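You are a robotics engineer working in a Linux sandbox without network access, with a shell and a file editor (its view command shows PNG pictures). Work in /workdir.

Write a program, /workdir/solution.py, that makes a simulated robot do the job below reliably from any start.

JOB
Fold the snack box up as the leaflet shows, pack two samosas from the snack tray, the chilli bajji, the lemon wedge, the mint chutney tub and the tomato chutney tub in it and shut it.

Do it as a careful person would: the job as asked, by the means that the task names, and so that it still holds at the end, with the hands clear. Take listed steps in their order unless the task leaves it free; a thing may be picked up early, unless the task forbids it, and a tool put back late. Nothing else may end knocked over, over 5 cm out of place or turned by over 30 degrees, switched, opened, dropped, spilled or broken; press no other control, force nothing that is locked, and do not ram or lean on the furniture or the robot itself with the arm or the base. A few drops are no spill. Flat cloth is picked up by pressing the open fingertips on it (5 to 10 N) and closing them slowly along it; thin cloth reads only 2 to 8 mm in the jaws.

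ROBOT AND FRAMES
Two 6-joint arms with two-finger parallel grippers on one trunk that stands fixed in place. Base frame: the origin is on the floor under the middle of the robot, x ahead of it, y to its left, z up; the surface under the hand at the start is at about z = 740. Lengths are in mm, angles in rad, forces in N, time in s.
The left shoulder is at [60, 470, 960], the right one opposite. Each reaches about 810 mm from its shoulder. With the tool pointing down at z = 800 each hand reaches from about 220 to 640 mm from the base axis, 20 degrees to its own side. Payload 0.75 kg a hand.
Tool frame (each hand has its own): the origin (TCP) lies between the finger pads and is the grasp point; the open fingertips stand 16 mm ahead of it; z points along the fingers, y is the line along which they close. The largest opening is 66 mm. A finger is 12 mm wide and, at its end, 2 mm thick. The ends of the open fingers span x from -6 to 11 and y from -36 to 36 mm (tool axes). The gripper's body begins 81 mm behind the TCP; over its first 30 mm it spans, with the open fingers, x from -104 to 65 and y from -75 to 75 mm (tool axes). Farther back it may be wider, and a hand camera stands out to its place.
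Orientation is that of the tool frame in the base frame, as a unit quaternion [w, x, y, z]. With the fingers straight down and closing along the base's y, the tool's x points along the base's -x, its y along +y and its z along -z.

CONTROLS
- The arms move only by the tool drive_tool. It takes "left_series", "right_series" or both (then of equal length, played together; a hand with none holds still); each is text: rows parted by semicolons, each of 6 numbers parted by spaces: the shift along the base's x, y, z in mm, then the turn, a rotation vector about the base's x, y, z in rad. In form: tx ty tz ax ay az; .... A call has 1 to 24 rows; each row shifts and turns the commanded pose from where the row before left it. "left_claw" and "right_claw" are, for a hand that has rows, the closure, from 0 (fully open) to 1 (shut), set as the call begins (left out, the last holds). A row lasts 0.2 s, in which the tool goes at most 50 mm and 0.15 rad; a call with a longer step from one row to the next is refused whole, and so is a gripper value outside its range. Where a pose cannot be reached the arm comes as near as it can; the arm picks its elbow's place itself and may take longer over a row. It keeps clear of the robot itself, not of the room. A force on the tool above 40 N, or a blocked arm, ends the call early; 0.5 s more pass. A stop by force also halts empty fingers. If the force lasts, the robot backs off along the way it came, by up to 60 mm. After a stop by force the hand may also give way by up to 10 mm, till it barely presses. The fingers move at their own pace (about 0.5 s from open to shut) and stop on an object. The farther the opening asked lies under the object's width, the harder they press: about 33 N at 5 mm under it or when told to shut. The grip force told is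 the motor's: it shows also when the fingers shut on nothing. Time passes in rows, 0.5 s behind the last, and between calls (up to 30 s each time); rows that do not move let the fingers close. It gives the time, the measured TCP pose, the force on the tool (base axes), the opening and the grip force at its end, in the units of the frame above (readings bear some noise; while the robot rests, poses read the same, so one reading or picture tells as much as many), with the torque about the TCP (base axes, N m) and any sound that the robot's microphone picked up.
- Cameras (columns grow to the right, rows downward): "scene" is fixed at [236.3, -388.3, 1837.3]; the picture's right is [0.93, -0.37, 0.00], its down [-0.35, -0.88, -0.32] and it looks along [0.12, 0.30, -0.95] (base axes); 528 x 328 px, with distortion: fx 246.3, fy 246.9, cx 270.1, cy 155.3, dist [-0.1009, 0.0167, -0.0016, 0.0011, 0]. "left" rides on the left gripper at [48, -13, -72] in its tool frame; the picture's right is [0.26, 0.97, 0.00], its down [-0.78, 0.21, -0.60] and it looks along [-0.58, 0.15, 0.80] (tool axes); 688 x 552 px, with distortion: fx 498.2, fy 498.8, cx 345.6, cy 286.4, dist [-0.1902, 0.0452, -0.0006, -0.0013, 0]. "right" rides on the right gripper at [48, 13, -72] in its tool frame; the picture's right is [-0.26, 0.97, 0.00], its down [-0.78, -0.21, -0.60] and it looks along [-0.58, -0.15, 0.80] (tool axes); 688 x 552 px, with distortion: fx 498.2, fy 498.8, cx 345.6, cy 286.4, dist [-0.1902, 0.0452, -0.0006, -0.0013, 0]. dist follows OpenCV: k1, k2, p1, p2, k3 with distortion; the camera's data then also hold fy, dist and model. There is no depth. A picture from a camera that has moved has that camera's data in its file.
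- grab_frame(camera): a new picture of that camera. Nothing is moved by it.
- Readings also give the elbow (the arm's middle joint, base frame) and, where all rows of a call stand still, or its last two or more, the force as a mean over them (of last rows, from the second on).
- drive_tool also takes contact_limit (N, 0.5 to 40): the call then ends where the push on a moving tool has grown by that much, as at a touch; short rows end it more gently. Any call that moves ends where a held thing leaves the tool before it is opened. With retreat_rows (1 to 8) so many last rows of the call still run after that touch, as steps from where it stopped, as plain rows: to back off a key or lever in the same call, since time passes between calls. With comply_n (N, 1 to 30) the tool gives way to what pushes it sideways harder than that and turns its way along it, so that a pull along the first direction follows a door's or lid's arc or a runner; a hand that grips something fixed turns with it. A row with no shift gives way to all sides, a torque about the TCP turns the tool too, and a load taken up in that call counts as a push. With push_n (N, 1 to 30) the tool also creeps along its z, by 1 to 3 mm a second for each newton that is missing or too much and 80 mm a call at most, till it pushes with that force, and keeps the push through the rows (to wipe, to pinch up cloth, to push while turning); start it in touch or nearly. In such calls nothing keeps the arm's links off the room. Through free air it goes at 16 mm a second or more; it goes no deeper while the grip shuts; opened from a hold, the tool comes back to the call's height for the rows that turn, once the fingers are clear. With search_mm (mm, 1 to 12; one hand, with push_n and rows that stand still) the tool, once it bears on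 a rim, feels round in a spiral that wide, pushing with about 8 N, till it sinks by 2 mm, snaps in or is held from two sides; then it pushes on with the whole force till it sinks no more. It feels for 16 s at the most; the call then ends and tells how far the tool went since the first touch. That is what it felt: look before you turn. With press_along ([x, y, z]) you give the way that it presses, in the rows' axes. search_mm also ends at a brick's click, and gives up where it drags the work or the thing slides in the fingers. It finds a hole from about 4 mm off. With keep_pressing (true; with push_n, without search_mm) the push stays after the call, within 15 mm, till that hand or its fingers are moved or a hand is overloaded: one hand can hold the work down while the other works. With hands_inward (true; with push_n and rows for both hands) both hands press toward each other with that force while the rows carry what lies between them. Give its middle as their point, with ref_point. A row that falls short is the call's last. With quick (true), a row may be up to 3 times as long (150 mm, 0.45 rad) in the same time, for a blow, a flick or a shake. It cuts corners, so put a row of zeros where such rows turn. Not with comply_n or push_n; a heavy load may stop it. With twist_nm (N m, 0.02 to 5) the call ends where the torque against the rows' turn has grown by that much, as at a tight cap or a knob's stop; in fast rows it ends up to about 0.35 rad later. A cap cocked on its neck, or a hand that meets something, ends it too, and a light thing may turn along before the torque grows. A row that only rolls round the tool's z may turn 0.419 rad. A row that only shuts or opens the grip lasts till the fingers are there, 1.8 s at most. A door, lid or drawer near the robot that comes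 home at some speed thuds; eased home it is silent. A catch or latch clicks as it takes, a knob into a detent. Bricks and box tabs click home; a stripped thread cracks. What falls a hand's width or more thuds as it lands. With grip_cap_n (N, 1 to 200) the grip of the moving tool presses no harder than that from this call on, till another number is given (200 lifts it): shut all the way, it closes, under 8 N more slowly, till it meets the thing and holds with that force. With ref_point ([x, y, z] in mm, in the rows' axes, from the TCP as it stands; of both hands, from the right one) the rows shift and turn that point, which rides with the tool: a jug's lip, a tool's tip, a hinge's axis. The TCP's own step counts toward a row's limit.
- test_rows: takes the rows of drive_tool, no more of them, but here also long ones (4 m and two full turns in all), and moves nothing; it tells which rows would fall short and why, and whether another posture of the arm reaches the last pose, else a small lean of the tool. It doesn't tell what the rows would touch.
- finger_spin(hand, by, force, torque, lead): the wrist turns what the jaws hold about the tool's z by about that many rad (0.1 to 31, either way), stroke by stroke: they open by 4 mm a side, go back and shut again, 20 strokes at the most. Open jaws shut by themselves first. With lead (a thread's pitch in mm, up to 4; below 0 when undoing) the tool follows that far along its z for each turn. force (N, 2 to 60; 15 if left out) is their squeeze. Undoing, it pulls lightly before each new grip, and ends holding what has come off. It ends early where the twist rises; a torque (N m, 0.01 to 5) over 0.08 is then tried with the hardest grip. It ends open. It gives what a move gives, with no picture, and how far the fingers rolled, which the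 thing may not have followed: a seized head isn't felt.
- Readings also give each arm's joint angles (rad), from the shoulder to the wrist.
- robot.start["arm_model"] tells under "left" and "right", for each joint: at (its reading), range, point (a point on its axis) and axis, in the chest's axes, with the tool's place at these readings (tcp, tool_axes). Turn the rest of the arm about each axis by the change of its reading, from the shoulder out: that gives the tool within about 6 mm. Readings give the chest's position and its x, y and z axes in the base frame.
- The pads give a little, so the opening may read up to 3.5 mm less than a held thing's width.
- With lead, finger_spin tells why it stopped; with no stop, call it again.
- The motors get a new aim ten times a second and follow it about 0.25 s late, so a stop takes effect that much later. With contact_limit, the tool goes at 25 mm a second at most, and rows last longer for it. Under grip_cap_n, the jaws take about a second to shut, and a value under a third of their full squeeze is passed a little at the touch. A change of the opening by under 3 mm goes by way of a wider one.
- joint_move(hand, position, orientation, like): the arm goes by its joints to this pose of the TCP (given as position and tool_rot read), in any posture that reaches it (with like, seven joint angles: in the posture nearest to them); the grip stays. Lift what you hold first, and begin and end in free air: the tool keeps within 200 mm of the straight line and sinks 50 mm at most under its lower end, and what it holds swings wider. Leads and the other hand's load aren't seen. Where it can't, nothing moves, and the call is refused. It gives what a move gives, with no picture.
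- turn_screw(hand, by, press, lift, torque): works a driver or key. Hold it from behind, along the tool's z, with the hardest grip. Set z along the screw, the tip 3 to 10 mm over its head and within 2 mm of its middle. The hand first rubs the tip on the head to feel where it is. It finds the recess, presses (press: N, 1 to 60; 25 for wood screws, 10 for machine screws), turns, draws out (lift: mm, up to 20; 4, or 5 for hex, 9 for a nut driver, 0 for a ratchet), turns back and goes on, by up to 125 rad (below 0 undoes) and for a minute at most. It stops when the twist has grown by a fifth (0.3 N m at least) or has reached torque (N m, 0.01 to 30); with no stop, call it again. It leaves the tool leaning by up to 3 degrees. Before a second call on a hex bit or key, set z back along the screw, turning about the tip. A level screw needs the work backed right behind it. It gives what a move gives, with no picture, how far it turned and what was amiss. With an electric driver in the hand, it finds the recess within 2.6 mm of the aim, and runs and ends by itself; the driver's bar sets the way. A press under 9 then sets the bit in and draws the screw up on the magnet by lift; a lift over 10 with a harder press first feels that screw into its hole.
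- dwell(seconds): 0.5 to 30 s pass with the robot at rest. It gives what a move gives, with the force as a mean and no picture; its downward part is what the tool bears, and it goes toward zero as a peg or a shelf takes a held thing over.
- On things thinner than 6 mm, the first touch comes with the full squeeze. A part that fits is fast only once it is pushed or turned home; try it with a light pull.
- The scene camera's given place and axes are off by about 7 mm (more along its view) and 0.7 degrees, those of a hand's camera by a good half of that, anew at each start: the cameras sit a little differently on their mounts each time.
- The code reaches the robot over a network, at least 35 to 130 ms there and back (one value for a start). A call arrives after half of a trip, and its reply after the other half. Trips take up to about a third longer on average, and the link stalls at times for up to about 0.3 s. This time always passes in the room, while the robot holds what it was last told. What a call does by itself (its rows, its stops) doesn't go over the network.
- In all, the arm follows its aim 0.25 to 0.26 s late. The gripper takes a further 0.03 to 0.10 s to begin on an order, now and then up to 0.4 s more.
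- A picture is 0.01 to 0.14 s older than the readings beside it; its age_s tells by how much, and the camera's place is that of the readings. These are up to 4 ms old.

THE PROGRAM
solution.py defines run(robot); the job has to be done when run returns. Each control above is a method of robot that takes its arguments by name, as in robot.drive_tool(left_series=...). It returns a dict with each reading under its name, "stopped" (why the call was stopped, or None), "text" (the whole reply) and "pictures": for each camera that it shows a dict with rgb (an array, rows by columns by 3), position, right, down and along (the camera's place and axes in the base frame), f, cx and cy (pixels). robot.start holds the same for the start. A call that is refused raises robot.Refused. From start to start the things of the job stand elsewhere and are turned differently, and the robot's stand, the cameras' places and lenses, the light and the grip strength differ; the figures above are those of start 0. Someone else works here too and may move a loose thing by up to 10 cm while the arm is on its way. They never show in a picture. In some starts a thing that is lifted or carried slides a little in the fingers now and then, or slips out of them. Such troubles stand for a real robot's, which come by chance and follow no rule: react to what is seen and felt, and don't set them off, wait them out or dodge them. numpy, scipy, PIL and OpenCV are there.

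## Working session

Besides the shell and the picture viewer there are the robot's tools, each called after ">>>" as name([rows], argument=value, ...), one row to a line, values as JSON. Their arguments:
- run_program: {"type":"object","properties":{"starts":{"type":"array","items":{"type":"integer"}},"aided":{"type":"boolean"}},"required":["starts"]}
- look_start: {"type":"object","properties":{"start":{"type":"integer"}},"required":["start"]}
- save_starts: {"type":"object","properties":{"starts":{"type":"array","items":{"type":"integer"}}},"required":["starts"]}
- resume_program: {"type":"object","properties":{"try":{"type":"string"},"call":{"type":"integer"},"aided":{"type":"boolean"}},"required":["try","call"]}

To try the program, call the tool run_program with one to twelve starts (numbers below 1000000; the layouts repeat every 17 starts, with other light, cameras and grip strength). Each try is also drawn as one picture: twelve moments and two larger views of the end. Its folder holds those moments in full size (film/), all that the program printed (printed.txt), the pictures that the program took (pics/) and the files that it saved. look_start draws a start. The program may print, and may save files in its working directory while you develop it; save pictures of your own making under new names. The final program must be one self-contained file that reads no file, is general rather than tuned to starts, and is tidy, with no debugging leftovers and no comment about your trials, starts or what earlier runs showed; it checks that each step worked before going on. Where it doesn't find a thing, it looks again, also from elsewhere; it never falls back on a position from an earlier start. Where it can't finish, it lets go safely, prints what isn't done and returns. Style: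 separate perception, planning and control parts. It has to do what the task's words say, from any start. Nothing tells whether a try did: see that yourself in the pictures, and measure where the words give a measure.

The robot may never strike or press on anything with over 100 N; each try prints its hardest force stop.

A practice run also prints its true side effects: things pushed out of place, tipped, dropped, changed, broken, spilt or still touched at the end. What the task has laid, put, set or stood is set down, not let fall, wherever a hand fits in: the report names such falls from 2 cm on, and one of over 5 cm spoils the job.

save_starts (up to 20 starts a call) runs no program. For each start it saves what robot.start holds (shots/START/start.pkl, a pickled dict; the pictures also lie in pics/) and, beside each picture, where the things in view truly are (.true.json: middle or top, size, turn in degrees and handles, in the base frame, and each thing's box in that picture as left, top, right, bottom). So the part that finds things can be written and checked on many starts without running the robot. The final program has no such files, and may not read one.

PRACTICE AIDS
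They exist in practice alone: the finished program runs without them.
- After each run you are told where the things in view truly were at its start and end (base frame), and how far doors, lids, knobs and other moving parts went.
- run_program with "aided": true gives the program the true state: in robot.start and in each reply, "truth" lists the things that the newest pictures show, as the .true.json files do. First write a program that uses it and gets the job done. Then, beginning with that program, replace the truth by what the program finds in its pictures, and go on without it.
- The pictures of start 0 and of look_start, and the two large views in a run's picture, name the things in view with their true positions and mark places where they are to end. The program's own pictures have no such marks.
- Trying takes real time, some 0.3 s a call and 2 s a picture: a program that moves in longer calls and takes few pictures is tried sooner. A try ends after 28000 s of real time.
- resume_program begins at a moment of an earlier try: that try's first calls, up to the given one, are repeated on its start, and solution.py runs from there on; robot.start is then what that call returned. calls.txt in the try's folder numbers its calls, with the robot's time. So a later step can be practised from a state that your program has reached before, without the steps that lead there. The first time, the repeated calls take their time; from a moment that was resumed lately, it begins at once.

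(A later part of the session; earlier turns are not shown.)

```bash
cd /workdir && cat src/c_control.py && cat src/d_planning.py
```

```text
# ======================================================================================
# Control
# ======================================================================================

STIFFNESS = vec(76, 265, 227, 33, 60, 10.4)          # of the joints, N m per rad
SAG = rad([0, 0.168, 0.205, 0.8, 0.765, 0])         # per N m of the arm's weight
PLAY = rad([0.29, 0.093, 0.4, 0.1, 0.05, 0.2])      # how far a joint trails its aim by friction
PLAY_UNDER_LOAD = rad([0, 0.092, 0, 0, 0, 0])       # and how that grows, per N m
ROW_TIME, MOST_ROWS = 0.2, 24


def joint_loads(hand, q, push):
    """Torques on the joints from the arm's weight, and from exerting push at the fingertips."""
    T, points, axes = arm_chain(hand, q)
    top, elbow, wrist = points[1:4]
    masses = [(0.79, top + (elbow - top) * 0.62, 2), (0.32, elbow + (wrist - elbow) * 0.35, 3),
              (0.41, elbow + (wrist - elbow) * 0.83, 4), (0.715, wrist + T[:3, 2] * 99, 6)]
    weight = np.zeros(6)
    for mass, centre, joints in masses:
        weight[:joints] -= 9.81e-3 * mass * np.cross(axes, centre - points)[:joints, 2]
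    return weight, -(np.cross(apply(T, TIP) - points, push) * axes).sum(1) / 1000


def aim_for(hand, q, push, trend=0.0):
    """The pose that the motors must aim at for the joints to be at q with this push."""
    weight, load = joint_loads(hand, q, push)
    play = PLAY + PLAY_UNDER_LOAD * abs(weight + load)
    return forward(hand, q - SAG * weight - load / STIFFNESS + trend * play)


class Arm:
    """Leads one soft arm along true poses, making up for its joints' sag, friction and errors."""

    def __init__(self, rig, hand):
        self.rig, self.world, self.hand = rig, rig.world, hand
        self.read(rig.robot.start)
        self.start_afresh()

    def start_afresh(self):
        self.goal = self.q.copy()                   # where the joints should be
        self.aim = forward(self.hand, self.q)       # what the motors were last told
        self.push = np.zeros(3)                     # force that the fingertips should exert
        self.trend = np.zeros(6)                    # the way each joint last went
        self.trust = 0                              # how often the aim has been checked

    def take_up(self, q, push):
        """Give the motors a known aim; tells whether that went through without another stop."""
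        self.row(q, push)
        x, y, z, w = Rotation.from_matrix(self.aim[:3, :3]).as_quat()
        try:
            reply = self.rig.robot.joint_move(hand=self.hand, position=self.aim[:3, 3].tolist(),
                                              orientation=[w, x, y, z], like=np.insert(q, 2, 0).tolist())
        except self.rig.robot.Refused:
            self.start_afresh()
            return True
        self.rig.note(reply)
        return not reply["stopped"]

    def read(self, reply):
        hand = self.hand
        w, x, y, z = reply[hand + "_tool_rot"]
        angles = np.delete(np.array(reply[hand + "_joint angles"], float), 2)
        T = frame(Rotation.from_quat([x, y, z, w]).as_matrix(), reply[hand + "_position"])
        q = joints_for(hand, T)
        self.q = angles if q is None or abs(q - angles).max() > 0.2 else q
        self.opening = float(reply[hand + "_gripper_width"])
        self.squeeze = float(reply[hand + "_grip_force"])

    def pose(self):
        return self.world.tool(self.hand, self.q)

    def target(self):
        return self.world.tool(self.hand, self.goal)

    def tip(self):
        return apply(self.pose(), TIP)

    def lag(self):
        """How far the fingertips are from where they should be."""
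        return apply(self.target(), TIP) - self.tip()

    def exerted(self):
        """The force that the fingertips exert, reckoned from how far the joints trail."""
        J = np.array([joint_loads(self.hand, self.q, e)[1] / STIFFNESS for e in np.eye(3)]).T
        return self.push + np.linalg.lstsq(J, self.q - self.goal, rcond=None)[0]

    def through(self, stations, speed=200, push=None, claw=None):
        """A move through joint readings; push is a force, or one for each station."""
        pushes = np.broadcast_to(np.zeros(3) if push is None else push, (len(stations), 3))
        states, cost = [np.r_[self.goal, self.push]], [0.0]
        T = forward(self.hand, self.goal)
        for state in np.c_[np.array(stations), pushes]:
            first = states[-1]
            for u in np.linspace(0, 1, int(abs(state - first)[:6].max() / 0.03) + 2)[1:]:
                states.append(first + (state - first) * u)
                change = states[-1] - states[-2]
                before, T = T, forward(self.hand, states[-1][:6])
                shift, turn = step_between(before, T)
                cost.append(cost[-1] + 1e-6 + max(
                    np.linalg.norm(shift) / (speed * ROW_TIME),
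                    np.linalg.norm(turn) / min(0.12, 0.03 + speed * 0.0008),
                    abs(change[:6]).max() / 0.16, np.linalg.norm(change[6:]) / 3.0))
        return Move(self, np.array(states), np.array(cost), claw, speed > 45)

    def along(self, poses, speed=50, push=None, claw=None):
        """A move through true poses in straight lines."""
        stations, pushes = [], []
        wanted = np.broadcast_to(np.zeros(3) if push is None else push, (len(poses), 3))
        before, first = self.target(), self.push
        for T, last in zip(poses, wanted):
            shift, turn = step_between(before, T)
            count = int(max(np.linalg.norm(shift) / 12, np.linalg.norm(turn) / 0.08)) + 1
            for u in np.linspace(0, 1, count + 1)[1:]:
                stations.append(self.world.readings_for(self.hand, blend(before, T, u)))
                pushes.append(first + (last - first) * u)
            before, first = T, last
        if any(q is None for q in stations):
            raise Trouble("a pose is out of the %s arm's reach" % self.hand)
        return self.through(stations, speed, np.array(pushes), claw)

    def row(self, q, push):
        """The row that brings the joints to q with this push."""
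        weight, load = joint_loads(self.hand, q, push)
        before = joint_loads(self.hand, self.goal, self.push)[1]
        play = PLAY + PLAY_UNDER_LOAD * abs(weight + load)
        change = q - self.goal - (load - before) / STIFFNESS
        self.trend = np.clip(self.trend + change / (0.1 * play), -1, 1)
        aim = aim_for(self.hand, q, push, self.trend)
        row = np.concatenate(step_between(self.aim, aim))
        self.aim, self.goal, self.push = aim, q, push
        return " ".join("%.5f" % v for v in row)

    def follow(self, poses, speed=50, push=None, claw=None, **options):
        return self.rig.play(self.along(poses, speed, push, claw), **options)

    def grip(self, opening, **options):
        return self.rig.play(self.through([self.goal], push=self.push, claw=opening), **options)

    def learn(self):
        """In free air, whatever keeps the tool off its goal is an error in the aim on record."""
        gain = max(1 / (1 + self.trust), 0.4)
        shift, turn = step_between(forward(self.hand, self.goal), forward(self.hand, self.q))
        self.aim = frame(rot(gain * turn) @ self.aim[:3, :3], self.aim[:3, 3] + gain * shift)
        self.goal = self.goal + gain * (self.q - self.goal)
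        self.trust += 1

    def settle(self, T, within=1.0, tries=3):
        """Bring the tool to a pose in free air."""
        for _ in range(tries):
            self.learn()
            if np.linalg.norm(self.tip() - apply(T, TIP)) < within:
                break
            self.follow([T], 40)

    def look(self):
        picture = self.rig.robot.grab_frame(camera=self.hand)["pictures"][self.hand]
        q = joints_for(self.hand, given_camera_pose(picture) @ inverse(nominal_mount(self.hand)))
        return View(self.hand, picture, self.q if q is None else q, self.opening)


class Move:
    """Joint goals and pushes of one arm, with the number of rows that each may be reached in."""

    def __init__(self, arm, states, cost, claw, brisk):
        self.arm, self.states, self.cost, self.claw, self.brisk = arm, states, cost, claw, brisk

    def row(self, share):
        state = np.array([np.interp(share * self.cost[-1], self.cost, c) for c in self.states.T])
        return self.arm.row(state[:6], state[6:])

    def rest(self):
        """The states that are left of the move from where the arm stands."""
        return self.states[abs(self.states[:, :6] - self.arm.q).max(1).argmin():]


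class Rig:
    """Both arms."""

    def __init__(self, robot, world):
        self.robot, self.world = robot, world
        self.arms = {hand: Arm(self, hand) for hand in HANDS}
        self.clicks = 0                 # how many have been heard

    def note(self, reply):
        for arm in self.arms.values():
            arm.read(reply)
        self.clicks += sum(line.count("click") for line in reply["text"].split("\n") if "heard" in line)

    def wait(self, seconds):
        self.note(self.robot.dwell(seconds=seconds))

    def recover(self, pushes):
        """After a stop the motors of both arms aim at wherever these then were.  The arms that
        were moving stay where they are, with these pushes; the other one goes on as before."""
        wanted = [(arm, arm.goal, arm.push) for arm in self.arms.values() if arm not in pushes]
        wanted += [(arm, arm.q, push) for arm, push in pushes.items()]
        for seconds in (0.5, 1, 2, 3, 4, 4):
            if all(arm.take_up(q, push) for arm, q, push in wanted):
                return
            self.wait(seconds)
        for arm in self.arms.values():
            arm.start_afresh()

    def play(self, *moves, slips=3, **options):
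        """Play moves together; brisk ones begin and end softly.

        They go on after so many stops for something that slips out of the jaws.
        """
        count = int(np.ceil(max(move.cost[-1] for move in moves)))
        marks = np.arange(1.0, count + 1)
        if count > 1 and any(move.brisk for move in moves):
            marks = np.r_[0.35, marks[:-1], count - vec(0.45, 0.15, 0)]
        for move in moves:
            if move.claw is not None:
                options[move.arm.hand + "_claw"] = float(np.clip(1 - move.claw / OPEN, 0, 1))
        for chunk in np.array_split(marks / count, -(-len(marks) // MOST_ROWS)):
            series = {move.arm.hand + "_series": ";".join(move.row(share) for share in chunk)
                      for move in moves}
            reply = self.robot.drive_tool(**series, **options)
            self.note(reply)
            if reply["stopped"] or "short by" in reply["text"]:
                rests = {move: move.rest() for move in moves}
                goes_on = "left the tool" in reply["text"] and slips > 0
                self.recover({move.arm: rest[0, 6:] * goes_on for move, rest in rests.items()})
                if goes_on:
                    return self.play(*(move.arm.through(rest[:, :6], 45, rest[:, 6:], move.claw)
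                                       for move, rest in rests.items()), slips=slips - 1, **options)
                raise Trouble("an arm was held up (%s)" % (reply["stopped"] or "out of reach"))


# ======================================================================================
# Planning
# ======================================================================================

TAPER = rad(5.6)                # the fingers' inner faces recede from the tips by this angle


def _panel_cloud(outline):
    rim = [np.linspace(a, b, int(np.linalg.norm(b - a) / 7) + 2)[:-1]
           for a, b in zip(outline, np.roll(outline, -1, 0))]
    low, high = outline.min(0), outline.max(0)
    grid = np.mgrid[low[0] + 7:high[0]:14, low[1] + 7:high[1]:14].reshape(2, -1).T
    flat = np.vstack(rim + [grid[inside_polygon(grid, outline)]])
    return np.c_[flat, np.full(len(flat), CARD / 2)]


PANEL_CLOUDS = {name: _panel_cloud(panel.outline) for name, panel in PANELS.items()}


def box_cloud(frames):
    return np.vstack([apply(T, PANEL_CLOUDS[name]) for name, T in frames.items()])


def tray_cloud(T):
    rim = _panel_cloud(block((-0.5, 0.5), (-0.5, 0.5), [0])[[0, 1, 3, 2], :2] * TRAY[:2])[:, :2]
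    rim = rim[(abs(rim) > TRAY[:2] / 2 - 1).any(1)]
    return apply(T, np.c_[rim, np.full(len(rim), TRAY[2])])


def leaflet_cloud(T):
    x, y = np.meshgrid(np.linspace(0, LEAFLET[0], 15), np.linspace(-0.5, 0.5, 15) * LEAFLET[1])
    z = LEAFLET[2] * (1 - abs(2 * x / LEAFLET[0] - 1))
    return apply(T, np.stack([x, y, z], -1).reshape(-1, 3))


def hand_cloud(T, opening):
    jaw = [piece + [0, opening / 2, 0] for piece in (FINGER, CARRIAGE)]
    pieces = jaw + [piece * [1, -1, 1] for piece in jaw] + PALM
    return apply(T, np.vstack([(piece[:, None] + piece[None])[np.triu_indices(len(piece))] / 2
                               for piece in pieces]))


def hands_cloud(poses, opening):
    return np.vstack([hand_cloud(T, opening) for T in poses])


def leaning(heading, lean=0.0, roll=0.0):
    """Tool axes with the fingers leaning from straight down toward a heading."""
    return rot_z(heading) @ rot_y(np.pi - lean) @ rot_z(roll)


def placed(point, R, own=TIP):
    """The pose that puts a point of the tool at a point in the room."""
    return frame(R, point - R @ own)


def drawn_back(T, distance):
    return shifted(T, -distance * T[:3, 2])


def crease_frame(frames, name, along=0.0):
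    """A frame on a panel's crease: x along it, y out along the panel, z the way it folds."""
    panel = PANELS[name]
    return frames[name] @ frame(np.array([panel.axis, panel.out, EZ]).T,
                                panel.pivot + panel.axis * along)


def width_of(name, along):
    """How far a panel reaches from a point on its crease."""
    panel = PANELS[name]
    out = np.arange(0.1, 200, 0.2)
    line = panel.pivot + panel.axis * along + out[:, None] * panel.out
    return out[inside_polygon(line[:, :2], panel.outline)].max()


def kept_angle(deepest):
    """The angle that a crease springs back to after a fold this deep was held a while."""
    return max(0.0, min(deepest - rad(17), 0.63 * deepest - rad(5)))


def crease_moment(angle, kept):
    """The moment, in N mm, that a long crease takes on the way up from where it rests."""
    most = np.interp(angle, rad([17, 36, 60, 90]), [520, 380, 240, 170])
    return most * np.clip((angle - kept) / (rad(17) + 0.55 * kept), 0, 1)


class Bite:
    """A way to have a flap between the jaws.

    The leading finger's tip bears on the flap near its crease and the trailing finger on its
    free edge, so that turning the hand bends the crease without pushing the box away.
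    """

    def __init__(self, name, along, lead, slant, flip, gap=8.0, sway=np.eye(3)):
        self.name, self.along, self.lead, self.slant, self.flip = name, along, lead, slant, flip
        self.sway = sway                # a small lean of the hand that a pinch at the tips allows
        self.width, self.gap = width_of(name, along), gap
        self.opening = ((self.width - gap) * np.sin(lead - TAPER) + CARD * np.cos(lead))

    def crease(self, frames):
        return crease_frame(frames, self.name, self.along)

    def axes(self, lead, slant=None):
        across = vec(0, -np.sin(lead), np.cos(lead))
        return (rot(across * (self.slant if slant is None else slant))
                @ oriented(-vec(0, np.cos(lead), np.sin(lead)), across * self.flip))

    def trailing_tip(self, opening):
        return TIP - [0, self.flip * opening / 2, 0]

    def holding(self, frames, opening=None, clear=0.0):
        """The pose with the flap in the jaws; if they are wider, the trailing finger stays."""
        R = self.axes(self.lead)
        tip = vec(0, self.gap, CARD / 2) - self.flip * R[:, 1] * (self.opening + clear)
        return self.crease(frames) @ placed(tip, R, self.trailing_tip(opening or self.opening))

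    def pinching(self, frames):
        """The pose with the flap between the shut jaws."""
        crease = self.crease(frames)
        return placed(apply(crease, [0, self.gap, 0]), self.sway @ crease[:3, :3] @ self.axes(0.0))

    def pushing(self, frames, lead, overlap, clear=0.0):
        """The pose in which the open jaws' trailing finger bears on the flap from outside."""
        slope = max(0.0, lead - TAPER)
        R = self.axes(lead)
        tip = vec(0, self.width - overlap * np.cos(slope), -CARD / 2 - overlap * np.sin(slope))
        return self.crease(frames) @ placed(tip - self.flip * R[:, 1] * clear, R,
                                            self.trailing_tip(OPEN))


def closest(cloud, points):
    return cKDTree(cloud).query(points)[0].min(initial=np.inf)


def best(choices, room, enough, what):
    """Of (cost, choice) pairs, the choice that has most room, up to enough, for its cost."""
    top, chosen = 0.0, None
    for cost, choice in sorted(choices, key=lambda pair: pair[0]):
        if enough / (1 + cost) <= top:
            break
        score = min(room(choice), enough) / (1 + cost)
        if score > top:
            top, chosen = score, choice
            note = score * (1 + cost), cost  # trace
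    if chosen is None:
        raise Trouble("found no way to " + what)
    trace("best", what, "room %.0f cost %.2f" % note)
    return chosen


class Planner:
    """Judges poses and finds ways between them."""

    def __init__(self, rig):
        self.rig, self.world = rig, rig.world
        self.leaflet = self.tray = None
        self.things = []                            # the food and the tubs

    def fixtures(self, but=()):
        """Points on all that stands on the table besides the box."""
        clouds = [thing.cloud() for thing in self.things if thing not in but]
        clouds += [] if self.leaflet is None else [leaflet_cloud(self.leaflet)]
        clouds += [] if self.tray is None else [tray_cloud(self.tray)]
        return np.vstack([NOTHING] + clouds)

    def standing_card(self, above=10.0):
        card = box_cloud(self.world.frames())
        return card[card[:, 2] > TABLE_Z + above]

    def other_arm(self, hand):
        arm = self.rig.arms[OTHER[hand]]
        _, joints, _ = arm_chain(arm.hand, arm.goal)
        forearm = np.linspace(joints[2], joints[3], 8)[:, None] + 35 * np.vstack([np.eye(3), -np.eye(3)])
        return np.vstack([hand_cloud(arm.target(), arm.opening), forearm.reshape(-1, 3)])

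    def everything(self, hand, but=()):
        return np.vstack([box_cloud(self.world.frames()), self.fixtures(but), self.other_arm(hand)])

    def box_way(self, *values):
        """A vector given in the box's axes."""
        return self.world.box()[:3, :3] @ values

    def room(self, hand, poses, opening, avoid=NOTHING, touch=NOTHING):
        """The least room, in mm, along these poses: to the joints' limits and to things.

        The whole hand has to keep off the points in avoid, all but the fingers off those in touch.
        """
        least, before = 60.0, None
        for T in poses:
            q = self.world.readings_for(hand, T)
            if q is None or (before is not None and abs(q - before).max() > 1.6):
                return -100.0
            before = q
            least = min(least, 120 * np.minimum(q - Q_LOW, Q_HIGH - q).min(),
                        2 * body_clearance(forward(hand, q), opening),
                        apply(T, np.vstack(PALM))[:, 2].min() - TABLE_Z)
            if least < -10:
                break
            least = min(least, *hand_distances(T, opening, avoid), 2 * hand_distances(T, opening, touch)[1])
        return least

    # ---- ways through free air -------------------------------------------------------

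    def _raised(self, hand, T, height):
        inward = unit((shoulder(hand) - T[:3, 3]) * [1, 1, 0])
        for share in (0, 0.4, 0.8, 1.3):
            q = self.world.readings_for(hand, shifted(T, height * (EZ + share * inward)))
            if q is not None and (q > Q_LOW).all() and (q < Q_HIGH).all():
                return q
        return None

    def _exits(self, hand, T):
        """Ways out from a pose, back along the fingers and up: their lengths and stations."""
        yield 0, []
        for back, height in ((0, 50), (0, 110), (70, 0), (0, 180), (70, 130), (0, 260)):
            stations = [self._raised(hand, drawn_back(T, back), h) for h in sorted({0, height})
                        if h or back]
            if all(q is not None for q in stations):
                yield back + height, stations

    def route(self, arm, T, opening):
        """Joint stations that take the hand to a pose through free air."""
        hand, points = arm.hand, self.everything(arm.hand)
        end = self.world.readings_for(hand, T)
        if end is None:
            raise Trouble("a pose is out of the %s arm's reach" % hand)

        def clearance(q):
            pose = self.world.tool(hand, q)
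            return min(min(*hand_distances(pose, w, points),
                           apply(pose, hand_corners(w))[:, 2].min() - TABLE_Z,
                           3 * body_clearance(forward(hand, q), w)) for w in {arm.opening, opening})

        def spare(stations, to_beat):
            path = np.vstack([np.linspace(a, b, int(abs(b - a).max() / 0.06) + 2)[1:]
                              for a, b in zip([arm.goal] + stations, stations)])
            off = [abs(path - q).max(1) * 60 + gap - 2 for q, gap in ends]
            least = np.inf
            for q, a, b in zip(path, *off):
                least = min(least, clearance(q) - min(20, a, b))
                if least < to_beat:
                    break
            return least

        ends = [(q, clearance(q)) for q in (arm.goal, end)]
        top = (-np.inf, None)
        for (_, out), (_, back) in sorted(product(self._exits(hand, arm.target()), self._exits(hand, T)),
                                          key=lambda pair: pair[0][0] + pair[1][0]):
            stations = out + back[::-1] + [end]
            top = max(top, (spare(stations, top[0]), stations), key=lambda pair: pair[0])
            if top[0] >= 0:
                break
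        if top[0] < -14:
            raise Trouble("found no free way for the %s hand" % hand)
        return top[1]

    # ---- looking and holding ---------------------------------------------------------

    def view(self, hand, point, bearing, height):
        """A pose, fingers about down, from which the camera sees a point toward a bearing."""
        mount, points = self.world.mount(hand), self.everything(hand)

        def choices():
            for turn, lean, higher in product(rad([0, 15, -15, 30, -30, 50, -50]),
                                              rad([0, 15, -15, 30]), (0, 60)):
                R = leaning(bearing + turn + SIDE[hand] * 0.26, lean)
                sight = R @ mount[:3, :3] @ unit([0, -0.15, 1])
                eye = point + sight * (height + higher) / sight[2]
                yield abs(turn) + abs(lean) + higher / 100, placed(eye, R, mount[:3, 3])

        return best(choices(), lambda T: self.room(hand, [T], OPEN, points) - 10, 15, "look at the work")

    def press(self, hand, spots, avoid=NOTHING, move=np.eye(4), height=CARD):
        """A pose with the shut fingers on one of some spots of the card, which may then move."""
        avoid = np.vstack([avoid, self.fixtures(), self.standing_card(height + 7), self.other_arm(hand)])

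        def choices():
            for rank, spot in enumerate(spots):
                point = apply(self.world.box(), np.r_[spot, height + 1])
                for turn, lean, roll in product(rad([0, 25, -25, 45, -45]), rad([15, 23, 31, 39]),
                                                rad(range(-135, 181, 45))):
                    yield (0.13 * rank + 0.45 * lean + 0.045 * abs(roll) + 0.02 * abs(turn),
                           placed(point, leaning(bearing_of(hand, point) + turn, lean, roll)))

        return best(choices(), lambda T: self.room(hand, [T, move @ T], 0, avoid) - 4, 20,
                    "hold the box down")

    def wall_pinch(self, hand, places, depth, avoid=NOTHING, move=np.eye(4)):
        """Poses that pinch the near wall at one of some places: as it stands, and held upright."""
        sign, frames = self.near(), self.world.frames()
        stances = [self.world.frames(**{side_wall(sign): angle})
                   for angle in (max(self.world.angle(side_wall(sign)), rad(83)), rad(92))]
        card, fixed = box_cloud(frames), np.vstack([self.fixtures(), self.other_arm(hand)])
        walls = box_cloud({name: T for name, T in frames.items() if name not in ("floor", side_wall(sign))})
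        walls = walls[walls[:, 2] > TABLE_Z + 12]

        def choices():
            for (rank, x), slant, flip in product(enumerate(places), rad(range(-40, 41, 10)), (1, -1)):
                bite = Bite(side_wall(sign), x * sign, 0.0, slant, flip, depth)
                yield 0.12 * rank + 0.4 * slant ** 2, [bite.pinching(frames) for frames in stances]

        def room(poses):
            first, held = poses
            way_in = [drawn_back(first, 45), first]
            return min(self.room(hand, way_in, 20, fixed, card),
                       2.5 * min(min(hand_distances(T, 20, walls)) for T in way_in),
                       self.room(hand, [held, drawn_back(held, 45), move @ held], 10, np.vstack([fixed, avoid])))

        return best(choices(), room, 26, "take hold of the box")

    def near(self):
        """The sign of the box's side that faces the robot."""
        return 1 if self.world.box()[1, 0] > 0 else -1
```

```bash
cd /workdir && cat src/f_packing.py && sed -n 1,175p src/a_geometry.py
```

```text
# Where each thing goes on the box's floor: x, y, and the direction in which the jaws close.
SLOTS_IN_BOX = [(SAMOSA, 45, -34, 90), (SAMOSA, 45, 34, 90), (BAJJI, -5, -29, 0), (LEMON, -5, 54, 0),
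                (MINT, -56, -35, 90), (TOMATO, -56, 35, 90)]
FLOOR_LOW, FLOOR_HIGH = vec(-88, -87), vec(78, 87)      # what the ears, wings and flap leave free


class Grasp:
    """A hand's pose on a thing, and the frame on the thing's foot whose y the jaws close along."""

    def __init__(self, thing, turn, lean, tilt, flip):
        kind = thing.kind
        self.thing, self.opening = thing, min(OPEN, kind.width + 16)
        self.foot = thing.pose @ frame(rot_z(turn)) @ frame(p=kind.grip * [1, 1, 0])
        T = self.foot @ placed(kind.grip * EZ, rot(EX * tilt) @ rot_y(lean) @ oriented(-EZ, flip * EY))
        tips = FINGER[:4] + [0, self.opening / 2, 0]
        lowest = apply(T, np.vstack([tips, tips * [1, -1, 1]]))[:, 2].min()
        self.pose = drawn_back(T, (lowest - self.foot[2, 3] - kind.low) / T[2, 2])

    def eyeing(self):
        """A pose on the way down from which the camera sees the thing between the fingers."""
        return self.pose @ frame(p=(40, 0, -110))

    def move_to(self, foot):
        return foot @ inverse(self.foot)


class PackPlanner(FoldPlanner):
    """How to pick things up, carry them and set them down."""

    def on_free_table(self, point):
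        behind, aside, _ = apply(inverse(self.leaflet), point)
        return 190 < point[0] < 900 and abs(point[1]) < 750 and (behind < 0 or abs(aside) > LEAFLET[1] / 2)

    def floor_margin(self, cloud):
        flat = apply(inverse(self.world.box()), cloud)[:, :2]
        return np.minimum(flat - FLOOR_LOW, FLOOR_HIGH - flat).min()

    def in_box(self, thing):
        return self.floor_margin(thing.cloud()) > -6

    def within_walls(self, foot):
        return self.floor_margin(foot[None, :3, 3]) > 0

    def slots(self, x, y, closing):
        """Places on the box's floor, with costs that grow away from the one meant."""
        steps = (0, 5, -5, 12, -12, 25, -25, 50, -50, 90, -90)
        for dx, dy, turn, half in product(steps, steps, (0, 20, -20, 45, -45, 90), (0, 180)):
            if abs(x + dx) < 70 and abs(y + dy) < 70:
                yield (np.hypot(dx, dy) / 20 + abs(turn) / 25,
                       self.world.box() @ frame(rot_z(rad(closing - 90 + turn + half)), (x + dx, y + dy, CARD)))

    def places_aside(self, thing, needed):
        """Places on the table near a thing, well off some points and the lane behind the box."""
        lane = np.mgrid[290:480:20, -440:0:20, :1].reshape(3, -1).T
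        taken = cKDTree(np.vstack([needed, lane, self.fixtures([thing])])[:, :2])
        for dx, dy in product(range(-240, 241, 30), repeat=2):
            x, y = thing.place()[:2] + [dx, dy]
            if 320 < x < 560 and abs(y) < 580 and taken.query([x, y])[0] > 60:
                yield from ((np.hypot(dx, dy) / 100, on_table(x, y, turn)) for turn in rad(range(0, 360, 60)))

    def places_nearer(self, hand, thing):
        """Places for a thing that lies far out: on what it lies on now, but in easier reach."""
        def rim_margin(point):
            return (TRAY[:2] / 2 - abs(apply(inverse(self.tray), point)[:2])).min()

        outward = rot_z(bearing_of(hand, thing.place()))
        for nearer, aside, turn in product(range(50, 191, 20), range(-80, 81, 20), rad([0, 180])):
            point = thing.place() + outward @ [-nearer, aside, 0]
            if rim_margin(point) > 34 if rim_margin(thing.place()) > 0 else rim_margin(point) < -45:
                yield (abs(nearer - 110) + abs(aside)) / 150, frame(outward @ rot_z(turn), point)

    def _grasps(self, thing, like):
        ways = thing.kind.ways
        turns = np.arange(ways) * 2 * np.pi / ways if ways == 3 else [0.0] if ways else rad(range(0, 180, 30))
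        for turn, lean, tilt, flip in product(turns, rad([0, 12, -12, 22, -22, 30, -30, 38, -38, 44, -44]),
                                              rad([0, 8, -8]), (1, -1)):
            grasp = Grasp(thing, turn, lean, tilt, flip)
            change = 0 if like is None else min(0.4, np.linalg.norm(step_between(like, grasp.pose)[1]))
            yield lean ** 2 * 2 + abs(tilt) * 6 + change, grasp

    def choose_grasp(self, hand, thing, places, like=None):
        """A grasp with room for the fingers, and the place (of some) to set the thing down with it."""
        avoid, own = np.vstack([self.fixtures([thing]), self.standing_card()]), thing.cloud()
        tree, grasps = cKDTree(avoid), list(self._grasps(thing, like))

        def room_for_thing(grasp, foot):
            cloud = apply(grasp.move_to(foot), own)
            least = self.floor_margin(cloud) + 4 if self.within_walls(foot) else 60
            return least if least <= 0 else min(least, tree.query(cloud)[0].min())

        @cache
        def room_to_take(grasp):
            return 3 + self.room(hand, [grasp.eyeing(), drawn_back(grasp.pose, 30), grasp.pose,
                                        shifted(grasp.pose, 70 * EZ)], grasp.opening, avoid, own)

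        def room(choice):
            grasp, (foot, least) = choice
            if room_to_take(grasp) <= 0:
                return 0
            T = grasp.move_to(foot) @ grasp.pose
            return min(least, room_to_take(grasp), 1 + self.room(
                hand, [T, shifted(T, 65 * EZ), drawn_back(T, 60)], thing.kind.width + 10, avoid))

        free = [(cost, (foot, room_for_thing(grasps[0][1], foot))) for cost, foot in places]
        free = sorted((one for one in free if one[1][1] > 2), key=lambda one: one[0])[:200]
        grasp, (foot, _) = best(((a + b, (grasp, place)) for a, grasp in grasps for b, place in free), room, 7,
                                "move the " + thing.name)
        return grasp, foot

    def carry_path(self, hand, grasp, foot):
        """Poses that take a held thing to a place, level and no higher than need be."""
        move = grasp.move_to(foot)
        start, end = grasp.pose[:3, 3], (move @ grasp.pose)[:3, 3]
        avoid = self.everything(hand, [grasp.thing])
        tree, held = cKDTree(avoid), apply(inverse(grasp.pose), grasp.thing.cloud())
        across, length = np.cross(EZ, unit((end - start) * [1, 1, 0])), np.linalg.norm(end - start)

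        def path(height, rise, aside, turn):
            return [frame(rot_z(turn * u) @ grasp.pose[:3, :3],
                          start + (end - start) * u + across * aside * np.sin(np.pi * u)
                          + min(height, 45 + rise * length * u, 72 + 0.9 * length * (1 - u)) * EZ)
                    for u in np.linspace(0, 1, 21)]

        def room(poses):
            if min(T[0, 3] for T in poses) < min(280, start[0], end[0]) - 1:
                return 0
            least = min(tree.query(apply(T, held))[0].min() for T in poses) - 8
            return least if least <= 0 else min(least, self.room(hand, poses, grasp.thing.kind.width, avoid))

        turns = yaw_of(move) - vec(0, 2 * np.pi * np.sign(yaw_of(move)))
        return best(((height / 70 + abs(aside) / 150 + abs(turn) / 3, path(height, rise, aside, turn))
                     for height, rise, aside, turn in
                     product((45, 78, 110, 160, 220), (10, 1), (0, 80, -80, 150, -150), turns)),
                    room, 12, "carry the " + grasp.thing.name)
"""Fold a roll-end snack box, pack it and shut it with two soft arms.

The file has five parts: geometry (arms, cameras, the box), perception, control,
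planning (poses and paths) and the job itself.  Lengths are in mm, angles in rad
unless a name or a comment says degrees.
"""
from contextlib import contextmanager, suppress
from functools import cache, partial
from itertools import product

import cv2
import numpy as np
from scipy.ndimage import map_coordinates
from scipy.optimize import least_squares
from scipy.spatial import ConvexHull, cKDTree
from scipy.spatial.transform import Rotation

# ======================================================================================
# Geometry
# ======================================================================================

HANDS = ("left", "right")
SIDE = {"left": -1, "right": 1}
OTHER = {"left": "right", "right": "left"}
TABLE_Z = 740.0
EX, EY, EZ = np.eye(3)
NOTHING = np.zeros((0, 3))
rad = np.radians


class Trouble(Exception):
    """A step that could not be done."""


def vec(*values):
    return np.array(values, float)


def unit(v):
    return np.asarray(v, float) / np.linalg.norm(v)


def wrap(angle):
    return (angle + np.pi) % (2 * np.pi) - np.pi


def rot_y(a):
    c, s = np.cos(a), np.sin(a)
    return np.array([[c, 0, s], [0, 1.0, 0], [-s, 0, c]])


def rot_z(a):
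    c, s = np.cos(a), np.sin(a)
    return np.array([[c, -s, 0], [s, c, 0], [0, 0, 1.0]])


def rot(rotvec):
    return cv2.Rodrigues(np.asarray(rotvec, float))[0]


def rotvec(R):
    return Rotation.from_matrix(R).as_rotvec()


def oriented(z, y):
    """Tool axes with the fingers along z, closing as nearly along y as can be."""
    z = unit(z)
    y = unit(y - z * (z @ y))
    return np.array([np.cross(y, z), y, z]).T


def frame(R=None, p=(0, 0, 0)):
    T = np.eye(4)
    if R is not None:
        T[:3, :3] = R
    T[:3, 3] = p
    return T


def inverse(T):
    return frame(T[:3, :3].T, -T[:3, :3].T @ T[:3, 3])


def apply(T, points):
    return np.asarray(points, float) @ T[:3, :3].T + T[:3, 3]


def shifted(T, shift):
    return frame(T[:3, :3], T[:3, 3] + shift)


def yaw_of(T):
    return np.arctan2(T[1, 0], T[0, 0])


def on_table(x, y, yaw):
    return frame(rot_z(yaw), (x, y, TABLE_Z))


def turned_about(point, turn):
    R = rot(turn)
    return frame(R, point - R @ point)


def step_between(A, B):
    """Shift and rotation vector, in base axes, that take pose A to pose B."""
    return B[:3, 3] - A[:3, 3], rotvec(B[:3, :3] @ A[:3, :3].T)


def blend(A, B, u):
    shift, turn = step_between(A, B)
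    return frame(rot(turn * u) @ A[:3, :3], A[:3, 3] + shift * u)


# ---- arms ----------------------------------------------------------------------------

UPPER_ARM = vec(60, 0, 300)
FOREARM = 300.0
WRIST_TO_TCP = 200.0
OPEN = 66.0                     # largest opening of the jaws
TIP = vec(3.5, 0, 16)           # the middle between the fingertips, in the tool frame


def shoulder(hand):
    return vec(60, -470 * SIDE[hand], 960)


def bearing_of(hand, point):
    """The direction in which a point lies from a shoulder."""
    return np.arctan2(*(point - shoulder(hand))[1::-1])


def arm_chain(hand, q):
    """Tool pose, and a point and the axis of each of the six joints."""
    s = SIDE[hand]
    waist = rot_z(s * q[0])
    upper = waist @ rot_y(q[1])
    fore = upper @ rot_y(q[2])
    rolled = fore @ rot_z(s * q[3])
    pitched = rolled @ rot_y(q[4])
    R = pitched @ rot_z(s * q[5])
    top = shoulder(hand)
    elbow = top + upper @ UPPER_ARM
    wrist = elbow + fore[:, 2] * FOREARM
    points = np.array([top, top, elbow, wrist, wrist, wrist])
    axes = np.array([s * EZ, waist[:, 1], waist[:, 1], s * fore[:, 2], rolled[:, 1],
                     s * pitched[:, 2]])
    return frame(R, wrist + R[:, 2] * WRIST_TO_TCP), points, axes


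def forward(hand, q):
    return arm_chain(hand, q)[0]


def joints_for(hand, T):
    """Joint angles for a tool pose (elbow up, wrist not flipped), or None out of reach."""
    s = SIDE[hand]
    wrist = T[:3, 3] - WRIST_TO_TCP * T[:3, 2] - shoulder(hand)
    heading, out = np.arctan2(wrist[1], wrist[0]), np.hypot(wrist[0], wrist[1])
    upper, skew = np.linalg.norm(UPPER_ARM), np.arctan2(UPPER_ARM[0], UPPER_ARM[2])
    c = (wrist @ wrist - upper ** 2 - FOREARM ** 2) / (2 * upper * FOREARM)
    if abs(c) > 1:
        return None
    bend = np.arccos(c)
    lift = np.arctan2(out, wrist[2]) - np.arctan2(FOREARM * np.sin(bend), upper + FOREARM * c)
    M = (rot_z(heading) @ rot_y(lift + bend)).T @ T[:3, :3]
    return vec(s * heading, lift - skew, bend + skew, s * np.arctan2(M[1, 2], M[0, 2]),
               np.arccos(np.clip(M[2, 2], -1, 1)), s * np.arctan2(M[2, 1], -M[2, 0]))


# ---- hands ---------------------------------------------------------------------------

def block(x, y, z):
    return np.array([(a, b, c) for a in x for b in y for c in z], float)
```

```bash
cd /workdir && cat dev/lib.py && cat dev/lg.sh dev/dg.sh dev/dry.py dev/build.py
```

```text
import glob,pickle,json,sys,os,time,traceback
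for _f in sorted(glob.glob('/workdir/src/[a-z]_*.py')): exec(compile(open(_f).read(),_f,'exec'))
np.set_printoptions(precision=1,suppress=True,linewidth=200)
def overlay(view,sg=None,things=(),world=None):
    im=(255*(view.rgb/255.)**0.7).astype(np.uint8).copy(); e=sg and sg.edges
    if e is not None:
        for p,a,c,cl in zip(e['uv'],sg.agree,e['on_card'],e['clear']):
            if cl: cv2.circle(im,tuple(np.round(p*16).astype(int)),24 if view.camera!='scene' else 6,((0,255,255) if a else (255,0,255)) if c else ((0,200,0) if a else (255,0,0)),-1,cv2.LINE_AA,4)
    for t in things:
        uv=view.lens.pixels(apply(inverse(world.camera(view))@t.pose,t.kind.points)).astype(np.int32); cv2.polylines(im,[cv2.convexHull(uv)],True,(0,0,255),1,cv2.LINE_AA); cv2.putText(im,t.name[:3],tuple(uv.mean(0).astype(int)),0,.5,(0,0,255),1)
    return im
def sheet(ims,cols,path='/workdir/v/a.png',scale=1):
    ims=[cv2.resize(i,None,fx=scale,fy=scale,interpolation=cv2.INTER_AREA) if scale!=1 else i for i in ims]
    H=max(i.shape[0] for i in ims);W=max(i.shape[1] for i in ims); S=np.zeros((H*-(-len(ims)//cols),W*cols,3),np.uint8)
    for k,i in enumerate(ims): S[k//cols*H:k//cols*H+i.shape[0],k%cols*W:k%cols*W+i.shape[1]]=i
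    cv2.imwrite(path,S[:,:,::-1])
SHORT=lambda n:n.replace('snack box ','').replace('right ','R').replace('left ','L').replace(' wall','').replace(' ','').replace('front','f').replace('back','b').replace('lidw','w').replace('lidf','f').replace('walltop','top')
class Proxy:
    "logs calls; keeps the newest truth"
    def __init__(s,robot,n=0): s.r=robot; s.start=robot.start; s.Refused=robot.Refused; s.n=n; s.truth={}; s.f=open('dbg.txt','w'); s.last=robot.start; s.take(robot.start); s.t0=time.time()
    def take(s,r):
        t=r.get('truth'); t=t['things'] if isinstance(t,dict) else (t or []); s.fresh=[]
        for k in t:
            n=k['name']; n=n+'2' if n in s.fresh else n
            s.truth[n]=k; s.fresh.append(n)
    def __getattr__(s,m):
        if m.startswith('__'): raise AttributeError(m)
        def f(**kw):
            r=getattr(s.r,m)(**kw); s.n+=1; s.take(r)
            if 't' in r: s.last=r
            for h in HANDS:
                if h+'_contact_force' in r and np.linalg.norm(r[h+'_contact_force'])>33: s.log('   force',h,np.round(r[h+'_contact_force']))
            for l in r['text'].split('\n'):
                if l and not l.startswith(('left_','right_','t:','chest','taken','stops so far')) and 'allow' not in l: s.log('   !',l[:150])
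            return r
        return f
    def log(s,*a): print('[%d]'%s.n,*a,file=s.f,flush=True)
    def state(s,job):
        "truth of the creases that changed since last told"
        told=s.__dict__.setdefault('told',{}); out=[]
        for n in s.fresh:
            if 'now' in s.truth[n] and abs(s.truth[n]['now']-told.get(n,0))>1.2: told[n]=s.truth[n]['now']; out.append('%s=%.0f'%(SHORT(n),told[n]))
        b=s.truth.get('snack box')
        if b and 'snack box' in s.fresh and b.get('tilt'): out.append('tilt %s'%b['tilt'])
        return ' '.join(out)
def truebox(px):
    b=px.truth['snack box']; return on_table(*b['centre'][:2],rad(b['yaw']-90))
def save(name,im): cv2.imwrite(name+'.jpg',im[:,:,::-1],[cv2.IMWRITE_JPEG_QUALITY,80])
def setup(job,px,snaps=True):
    global trace
    said={}
    def trace(tag,o=None,*more):
        w=job.world; name='%03d'%px.n
        if tag=='look':
            sg=more[0]; d=''
            while os.path.exists(name+'.jpg'): name+='_'
            save(name,overlay(o,sg))
            if 'snack box' in px.fresh:
                if not hasattr(job,'offset') or px.n<16: job.offset=w.box()@inverse(truebox(px))
                E=inverse(job.offset@truebox(px))@w.box(); d='err %.1f %.1f %.1f'%(*E[:2,3],np.degrees(yaw_of(E)))
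            ch={n:a for n,a in w.angles().items() if abs(a-said.get(n,0))>.03}; said.update(ch)
            px.log(tag,o.camera[0],'%d/%d'%(sg.found,sg.sought),'at %.0f %.0f %.0f'%(*w.x[:2],np.degrees(w.x[2])),d,' '.join('%s=%.0f'%(SHORT(n),np.degrees(a)) for n,a in ch.items()),'|',px.state(job))
        elif tag=='things':
            save(name,overlay(o,None,more[0],w)); px.log(tag,o.camera[0],', '.join('%s %.0f %.0f m%.1f%s'%(t.name[:3],*t.place()[:2],t.misfit,'' if t.whole==1 else '/%.1f'%t.whole) for t in more[0]))
        elif isinstance(o,Arm):
            Bi=inverse(w.box()); p=apply(Bi@o.pose(),TIP); px.log(tag,o.hand[0],p.round(0),'lag',(Bi[:3,:3]@o.lag()).round(1),'ex',(Bi[:3,:3]@o.exerted()).round(0),'w',o.opening,'sq %.0f'%o.squeeze)
            if more and snaps: v=o.look(); save('%03d'%px.n,overlay(v)); px.log('snap |',px.state(job))
        else: px.log(tag,o,*more)
def jdump(name,job):
    extra={k:v for k,v in job.__dict__.items() if k not in('robot','world','rig','arms','plan','left','right')}
    pl=job.plan; pickle.dump((job.robot.n,job.world.__dict__,{h:{k:v for k,v in a.__dict__.items() if k not in('rig','world')} for h,a in job.arms.items()},extra,(pl.leaflet,pl.tray,[(t.name,t.pose) for t in pl.things],job.rig.clicks)),open(name+'.pkl','wb'))
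def jload(path,robot):
    n,wd,ad,extra,(lf,tr,th,cl)=pickle.load(open(path,'rb')); px=Proxy(robot,n); w=World.__new__(World); w.__dict__=wd; wd.setdefault('locked',set())
    rig=Rig.__new__(Rig); rig.robot=px; rig.world=w; rig.arms={}; rig.clicks=cl
    for h in ad: a=rig.arms[h]=Arm.__new__(Arm); a.__dict__=dict(ad[h],rig=rig,world=w)
    job=Job.__new__(Job); job.robot=px; job.world=w; job.rig=rig; job.arms=rig.arms; job.left,job.right=rig.arms['left'],rig.arms['right']; job.plan=pl=PackPlanner(rig)
    pl.leaflet,pl.tray,pl.things=lf,tr,[Thing(*t) for t in th]; job.__dict__.update(extra)
    return job,px
def drive(robot,resume=None,last=99,snaps=True,tries=None,halt=False):
    "resume=(run number, step index): goes on with that step"
    global TRIES
    if tries: TRIES=tries
    if resume: job,px=jload(glob.glob('/workdir/runs/%s*/s%02d.pkl'%resume)[0],robot)
    else: px=Proxy(robot); job=Job(px)
    setup(job,px,snaps); steps=job.steps()
    try:
        for i in range(resume[1] if resume else 0,min(last+1,len(steps))):
            jdump('s%02d'%i,job); px.log('==== STEP',i,steps[i][0],'wall %.0f cpu %.0f'%(time.time()-px.t0,time.process_time()))
            if halt: steps[i][1](); job.states=[{}]; continue
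            t=job.attempt(steps[i][1])
            if t is not None: px.log('GAVE UP',t); return
        jdump('s%02d'%(i+1),job); job.stand_clear(); px.log('==== END wall %.0f cpu %.0f'%(time.time()-px.t0,time.process_time()))
    except Exception: px.log('CRASH',traceback.format_exc()[-700:])
def pic(path):
    p=json.load(open(path[:-4]+'.json')); p['rgb']=cv2.imread(path)[:,:,::-1].copy(); return p
def view_of(path,opening=66):
    p=pic(path); cam=os.path.basename(path)[:-4].split('_')[1]
    if cam=='scene': return View(cam,p)
    return View(cam,p,joints_for(cam,given_camera_pose(p)@inverse(nominal_mount(cam))),opening)
def things(k):
    out={}
    for cam in ('left','right','scene'):
        t=json.load(open('/workdir/shots/%d/pics/000_%s.true.json'%(k,cam)))['things']; seen=[]
        for a in t:
            n=a['name']; n=n+'2' if n in seen else n; seen.append(n); out[n]=a
    return out
def pic_at(run,call):
    d=glob.glob('/workdir/runs/'+run)[0]; calls=[int(l.split()[0]) for l in open(d+'/calls.txt') if 'grab_frame' in l]
    ps=sorted(p for p in glob.glob(d+'/pics/*.png') if not os.path.basename(p).startswith('000')); return ps[calls[-len(ps):].index(call)]
#!/bin/bash
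# lg.sh run_start fromCall toCall [width]
awk -v a=$2 -v b=$3 '{n=substr($1,2)+0} n>=a && n<=b' /workdir/runs/$1*/dbg.txt | grep -v -e "stops so far" -e "best look" -e " things " -e "best hold" | cut -c1-${4:-170}
/workdir/dev/dd.sh "$@" 2>&1 | grep -o -e "^[0-9]* [0-9]*s" -e "![lr]\[[0-9, ]*\] [A-Z0-9 :.-]*" -e "TROUBLE[^;]*"  -e "Error.*" -e "BRING[^;<]*" | tr '\n' ' ' | sed 's/ \([0-9]* [0-9]*s\) /\n\1 /g'
exec(open('/workdir/dev/lib.py').read())
import inspect
LEAF={0:(680,25,15),1:(650,115,-3),2:(630,-135,6),3:(620,-40,3),4:(660,-30,9),5:(635,-130,0),6:(610,110,3),7:(640,-100,-9),9:(650,-125,9),10:(640,-145,-15),14:(625,-220,-12),16:(615,-115,0)}
verbose='-v' in sys.argv; out=[]
def callers():
    f=sys._getframe(2); r=[]
    while f: r.append(f); f=f.f_back
    return r
def trace(tag,*a):
    if tag=='best':
        r,c=float(a[1].split()[1]),float(a[1].split()[3])
        if verbose or r<6 or c>1: out.append('%s(%.0f,%.1f)'%(a[0][:22],r,c))
    if tag=='bring': out.append('BRING %s %.0f'%a)
    if tag=='TROUBLE': out.append('TROUBLE '+a[0])
def play(rig,*moves,**o):
    fr=callers(); names=[f.f_code.co_name for f in fr]; ln=[f.f_lineno for f in fr if f.f_code.co_name not in ('follow','grip')][:2]
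    for m in moves:
        a=m.arm; Q=m.states[:,:6]
        if m.claw is not None:
            a.opening=m.claw
            if m.claw==0 and 'travel' not in names: a.opening=10.8 if 'inner_wall' in names else [f.f_locals['thing'].kind.width for f in fr if f.f_code.co_name=='move_thing'][0] if 'move_thing' in names else 1.8
        lim=np.minimum(Q-Q_LOW,Q_HIGH-Q).min(0); Ts=[a.world.tool(a.hand,q) for q in Q[::3]]; body=min(body_clearance(forward(a.hand,q),a.opening) for q in Q[::2]); low=min(apply(T,hand_corners(a.opening))[:,2].min() for T in Ts)-740
        oa=job.plan.other_arm(a.hand); near=min(min(hand_distances(T,a.opening,oa)) for T in Ts); fx=job.plan.fixtures(); fix=min(min(hand_distances(T,a.opening,fx)) for T in Ts) if 'move_thing' not in names else 99
        b=job.arms[OTHER[a.hand]]; ob=[n for n in moves if n.arm is b]; aimgap=99
        if np.linalg.norm(a.target()[:3,3]-b.target()[:3,3])<600:
            for k in np.linspace(0,1,min(12,len(Q))):
                sa=m.states[int(k*(len(Q)-1))]; sb=ob[0].states[int(k*(len(ob[0].states)-1))] if ob else np.r_[b.goal,b.push]
                A,Bm=(aim_for(x.hand,s[:6],s[6:],-np.sign(joint_loads(x.hand,s[:6],s[6:])[1])) for x,s in ((a,sa),(b,sb))); ca,cb=hand_cloud(A,a.opening),hand_cloud(Bm,b.opening)
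                fa,fb=(np.linspace(*arm_chain(x.hand,joints_for(x.hand,T))[1][2:4],15) if joints_for(x.hand,T) is not None else NOTHING+0 for x,T in ((a,A),(b,Bm)))
                aimgap=min(aimgap,*hand_distances(A,a.opening,cb),*hand_distances(Bm,b.opening,ca),closest(ca,fb)-47,closest(cb,fa)-47)
        bad=[t for t,c in (('AIM%.0f'%aimgap,aimgap<10),('LIMIT%d:%.2f'%(lim.argmin(),lim.min()),lim.min()<-0.02),('BODY%.0f'%body,body<3),('TABLE%.0f'%low,low<-2.5),('ARM%.0f'%near,near<4),('FIX%.0f'%fix,fix<4)) if c]
        if bad: out.append('!%s%s %s'%(a.hand[0],ln,' '.join(bad)))
        a.goal=a.q=Q[-1]; a.push=m.states[-1,6:]
def wait(rig,s): rig.clicks+=2*any(f.f_code.co_name=='pinch_and_ease' for f in callers())
class Fine:
    def fails(s): return False
def look(world,*views,states=({},)):
    for n,a in (states[0] if 'lid' in states[-1] and len(states)==2 and not states[0] else max(states,key=lambda s:sum(s.values()))).items(): world.assume(n,a,.01)
    return True
Rig.play=play; Rig.wait=wait; Arm.learn=lambda s:None; Arm.look=lambda s:None; Worker.note_things=lambda s,v,w=0:list(s.plan.things); World.see_box=look
class Dry: Refused=KeyError
ks=[int(a) for a in sys.argv[1].split(',')] if sys.argv[1]!='all' else range(17); last=int(sys.argv[2]) if len(sys.argv)>2 and sys.argv[2].isdigit() else 99
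for k in ks:
    r=Dry(); r.start=pickle.load(open('/workdir/shots/%d/start.pkl'%k,'rb')); job=Job(r); t=things(k); pl=job.plan; b=t['snack box']; t0=time.time()
    job.world.put_box(on_table(*b['centre'][:2],rad(b['yaw']-90)),[1,1,.01]); x,y,a=LEAF.get(k,(630,0,0)); pl.leaflet=on_table(x,y,rad(a))
    for n,a in t.items():
        n=n.rstrip('2')
        if n in KINDS: pl.things.append(Thing(n,frame(rot_z(rad(a['yaw'])),(*a['centre'][:2],a['foot_top_z'][0]))@frame(p=(0,-7*(n==SAMOSA),0))))
    pl.tray=on_table(*t['snack tray']['centre'][:2],rad(t['snack tray']['yaw']+90)) if 'snack tray' in t else on_table(*np.mean([h.place()[:2] for h in pl.things if h.kind is not TUB],0),rad(t[BAJJI]['yaw']))
    for h,a in job.arms.items(): a.goal=a.q=job.world.readings_for(h,frame(leaning(0.0),(300,-400*SIDE[h],1060)))
    line=''
    for i,(what,step) in list(enumerate(job.steps()))[2:last+1]:
        out.clear()
        try: step(); job.states=[{}]
        except Trouble as e: out.append('TROUBLE %s %s'%(e,[f.lineno for f in traceback.extract_tb(e.__traceback__) if 'g_job' in f.filename])); line+=' <%d> '%i+'; '.join(out); break
        if out: line+=' <%d> '%i+'; '.join(dict.fromkeys(out))
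    print(k,'%.0fs'%(time.time()-t0),line,flush=True)
"build.py dev [driveargs] | final"
import sys,glob,re
src=''.join(open(f).read() for f in sorted(glob.glob('/workdir/src/[a-z]_*.py')))
if sys.argv[1]=='dev':
    lib=open('/workdir/dev/lib.py').read().split('\n'); lib=[l for l in lib if 'exec(compile' not in l]
    out=src+'\n\n'+'\n'.join(lib)+'\ndef run(robot): drive(robot, %s)\n'%(sys.argv[2] if len(sys.argv)>2 else 'snaps=False')
else:
    src=src.replace('def trace(*words):\n    pass\n\n\n','')
    out='\n'.join(l for l in src.split('\n') if not l.strip().startswith('trace(') and not l.endswith('# trace'))
    assert 'trace' not in out
compile(out,'s','exec'); open('/workdir/solution.py','w').write(out); print(len(out.split('\n')),'lines')
```

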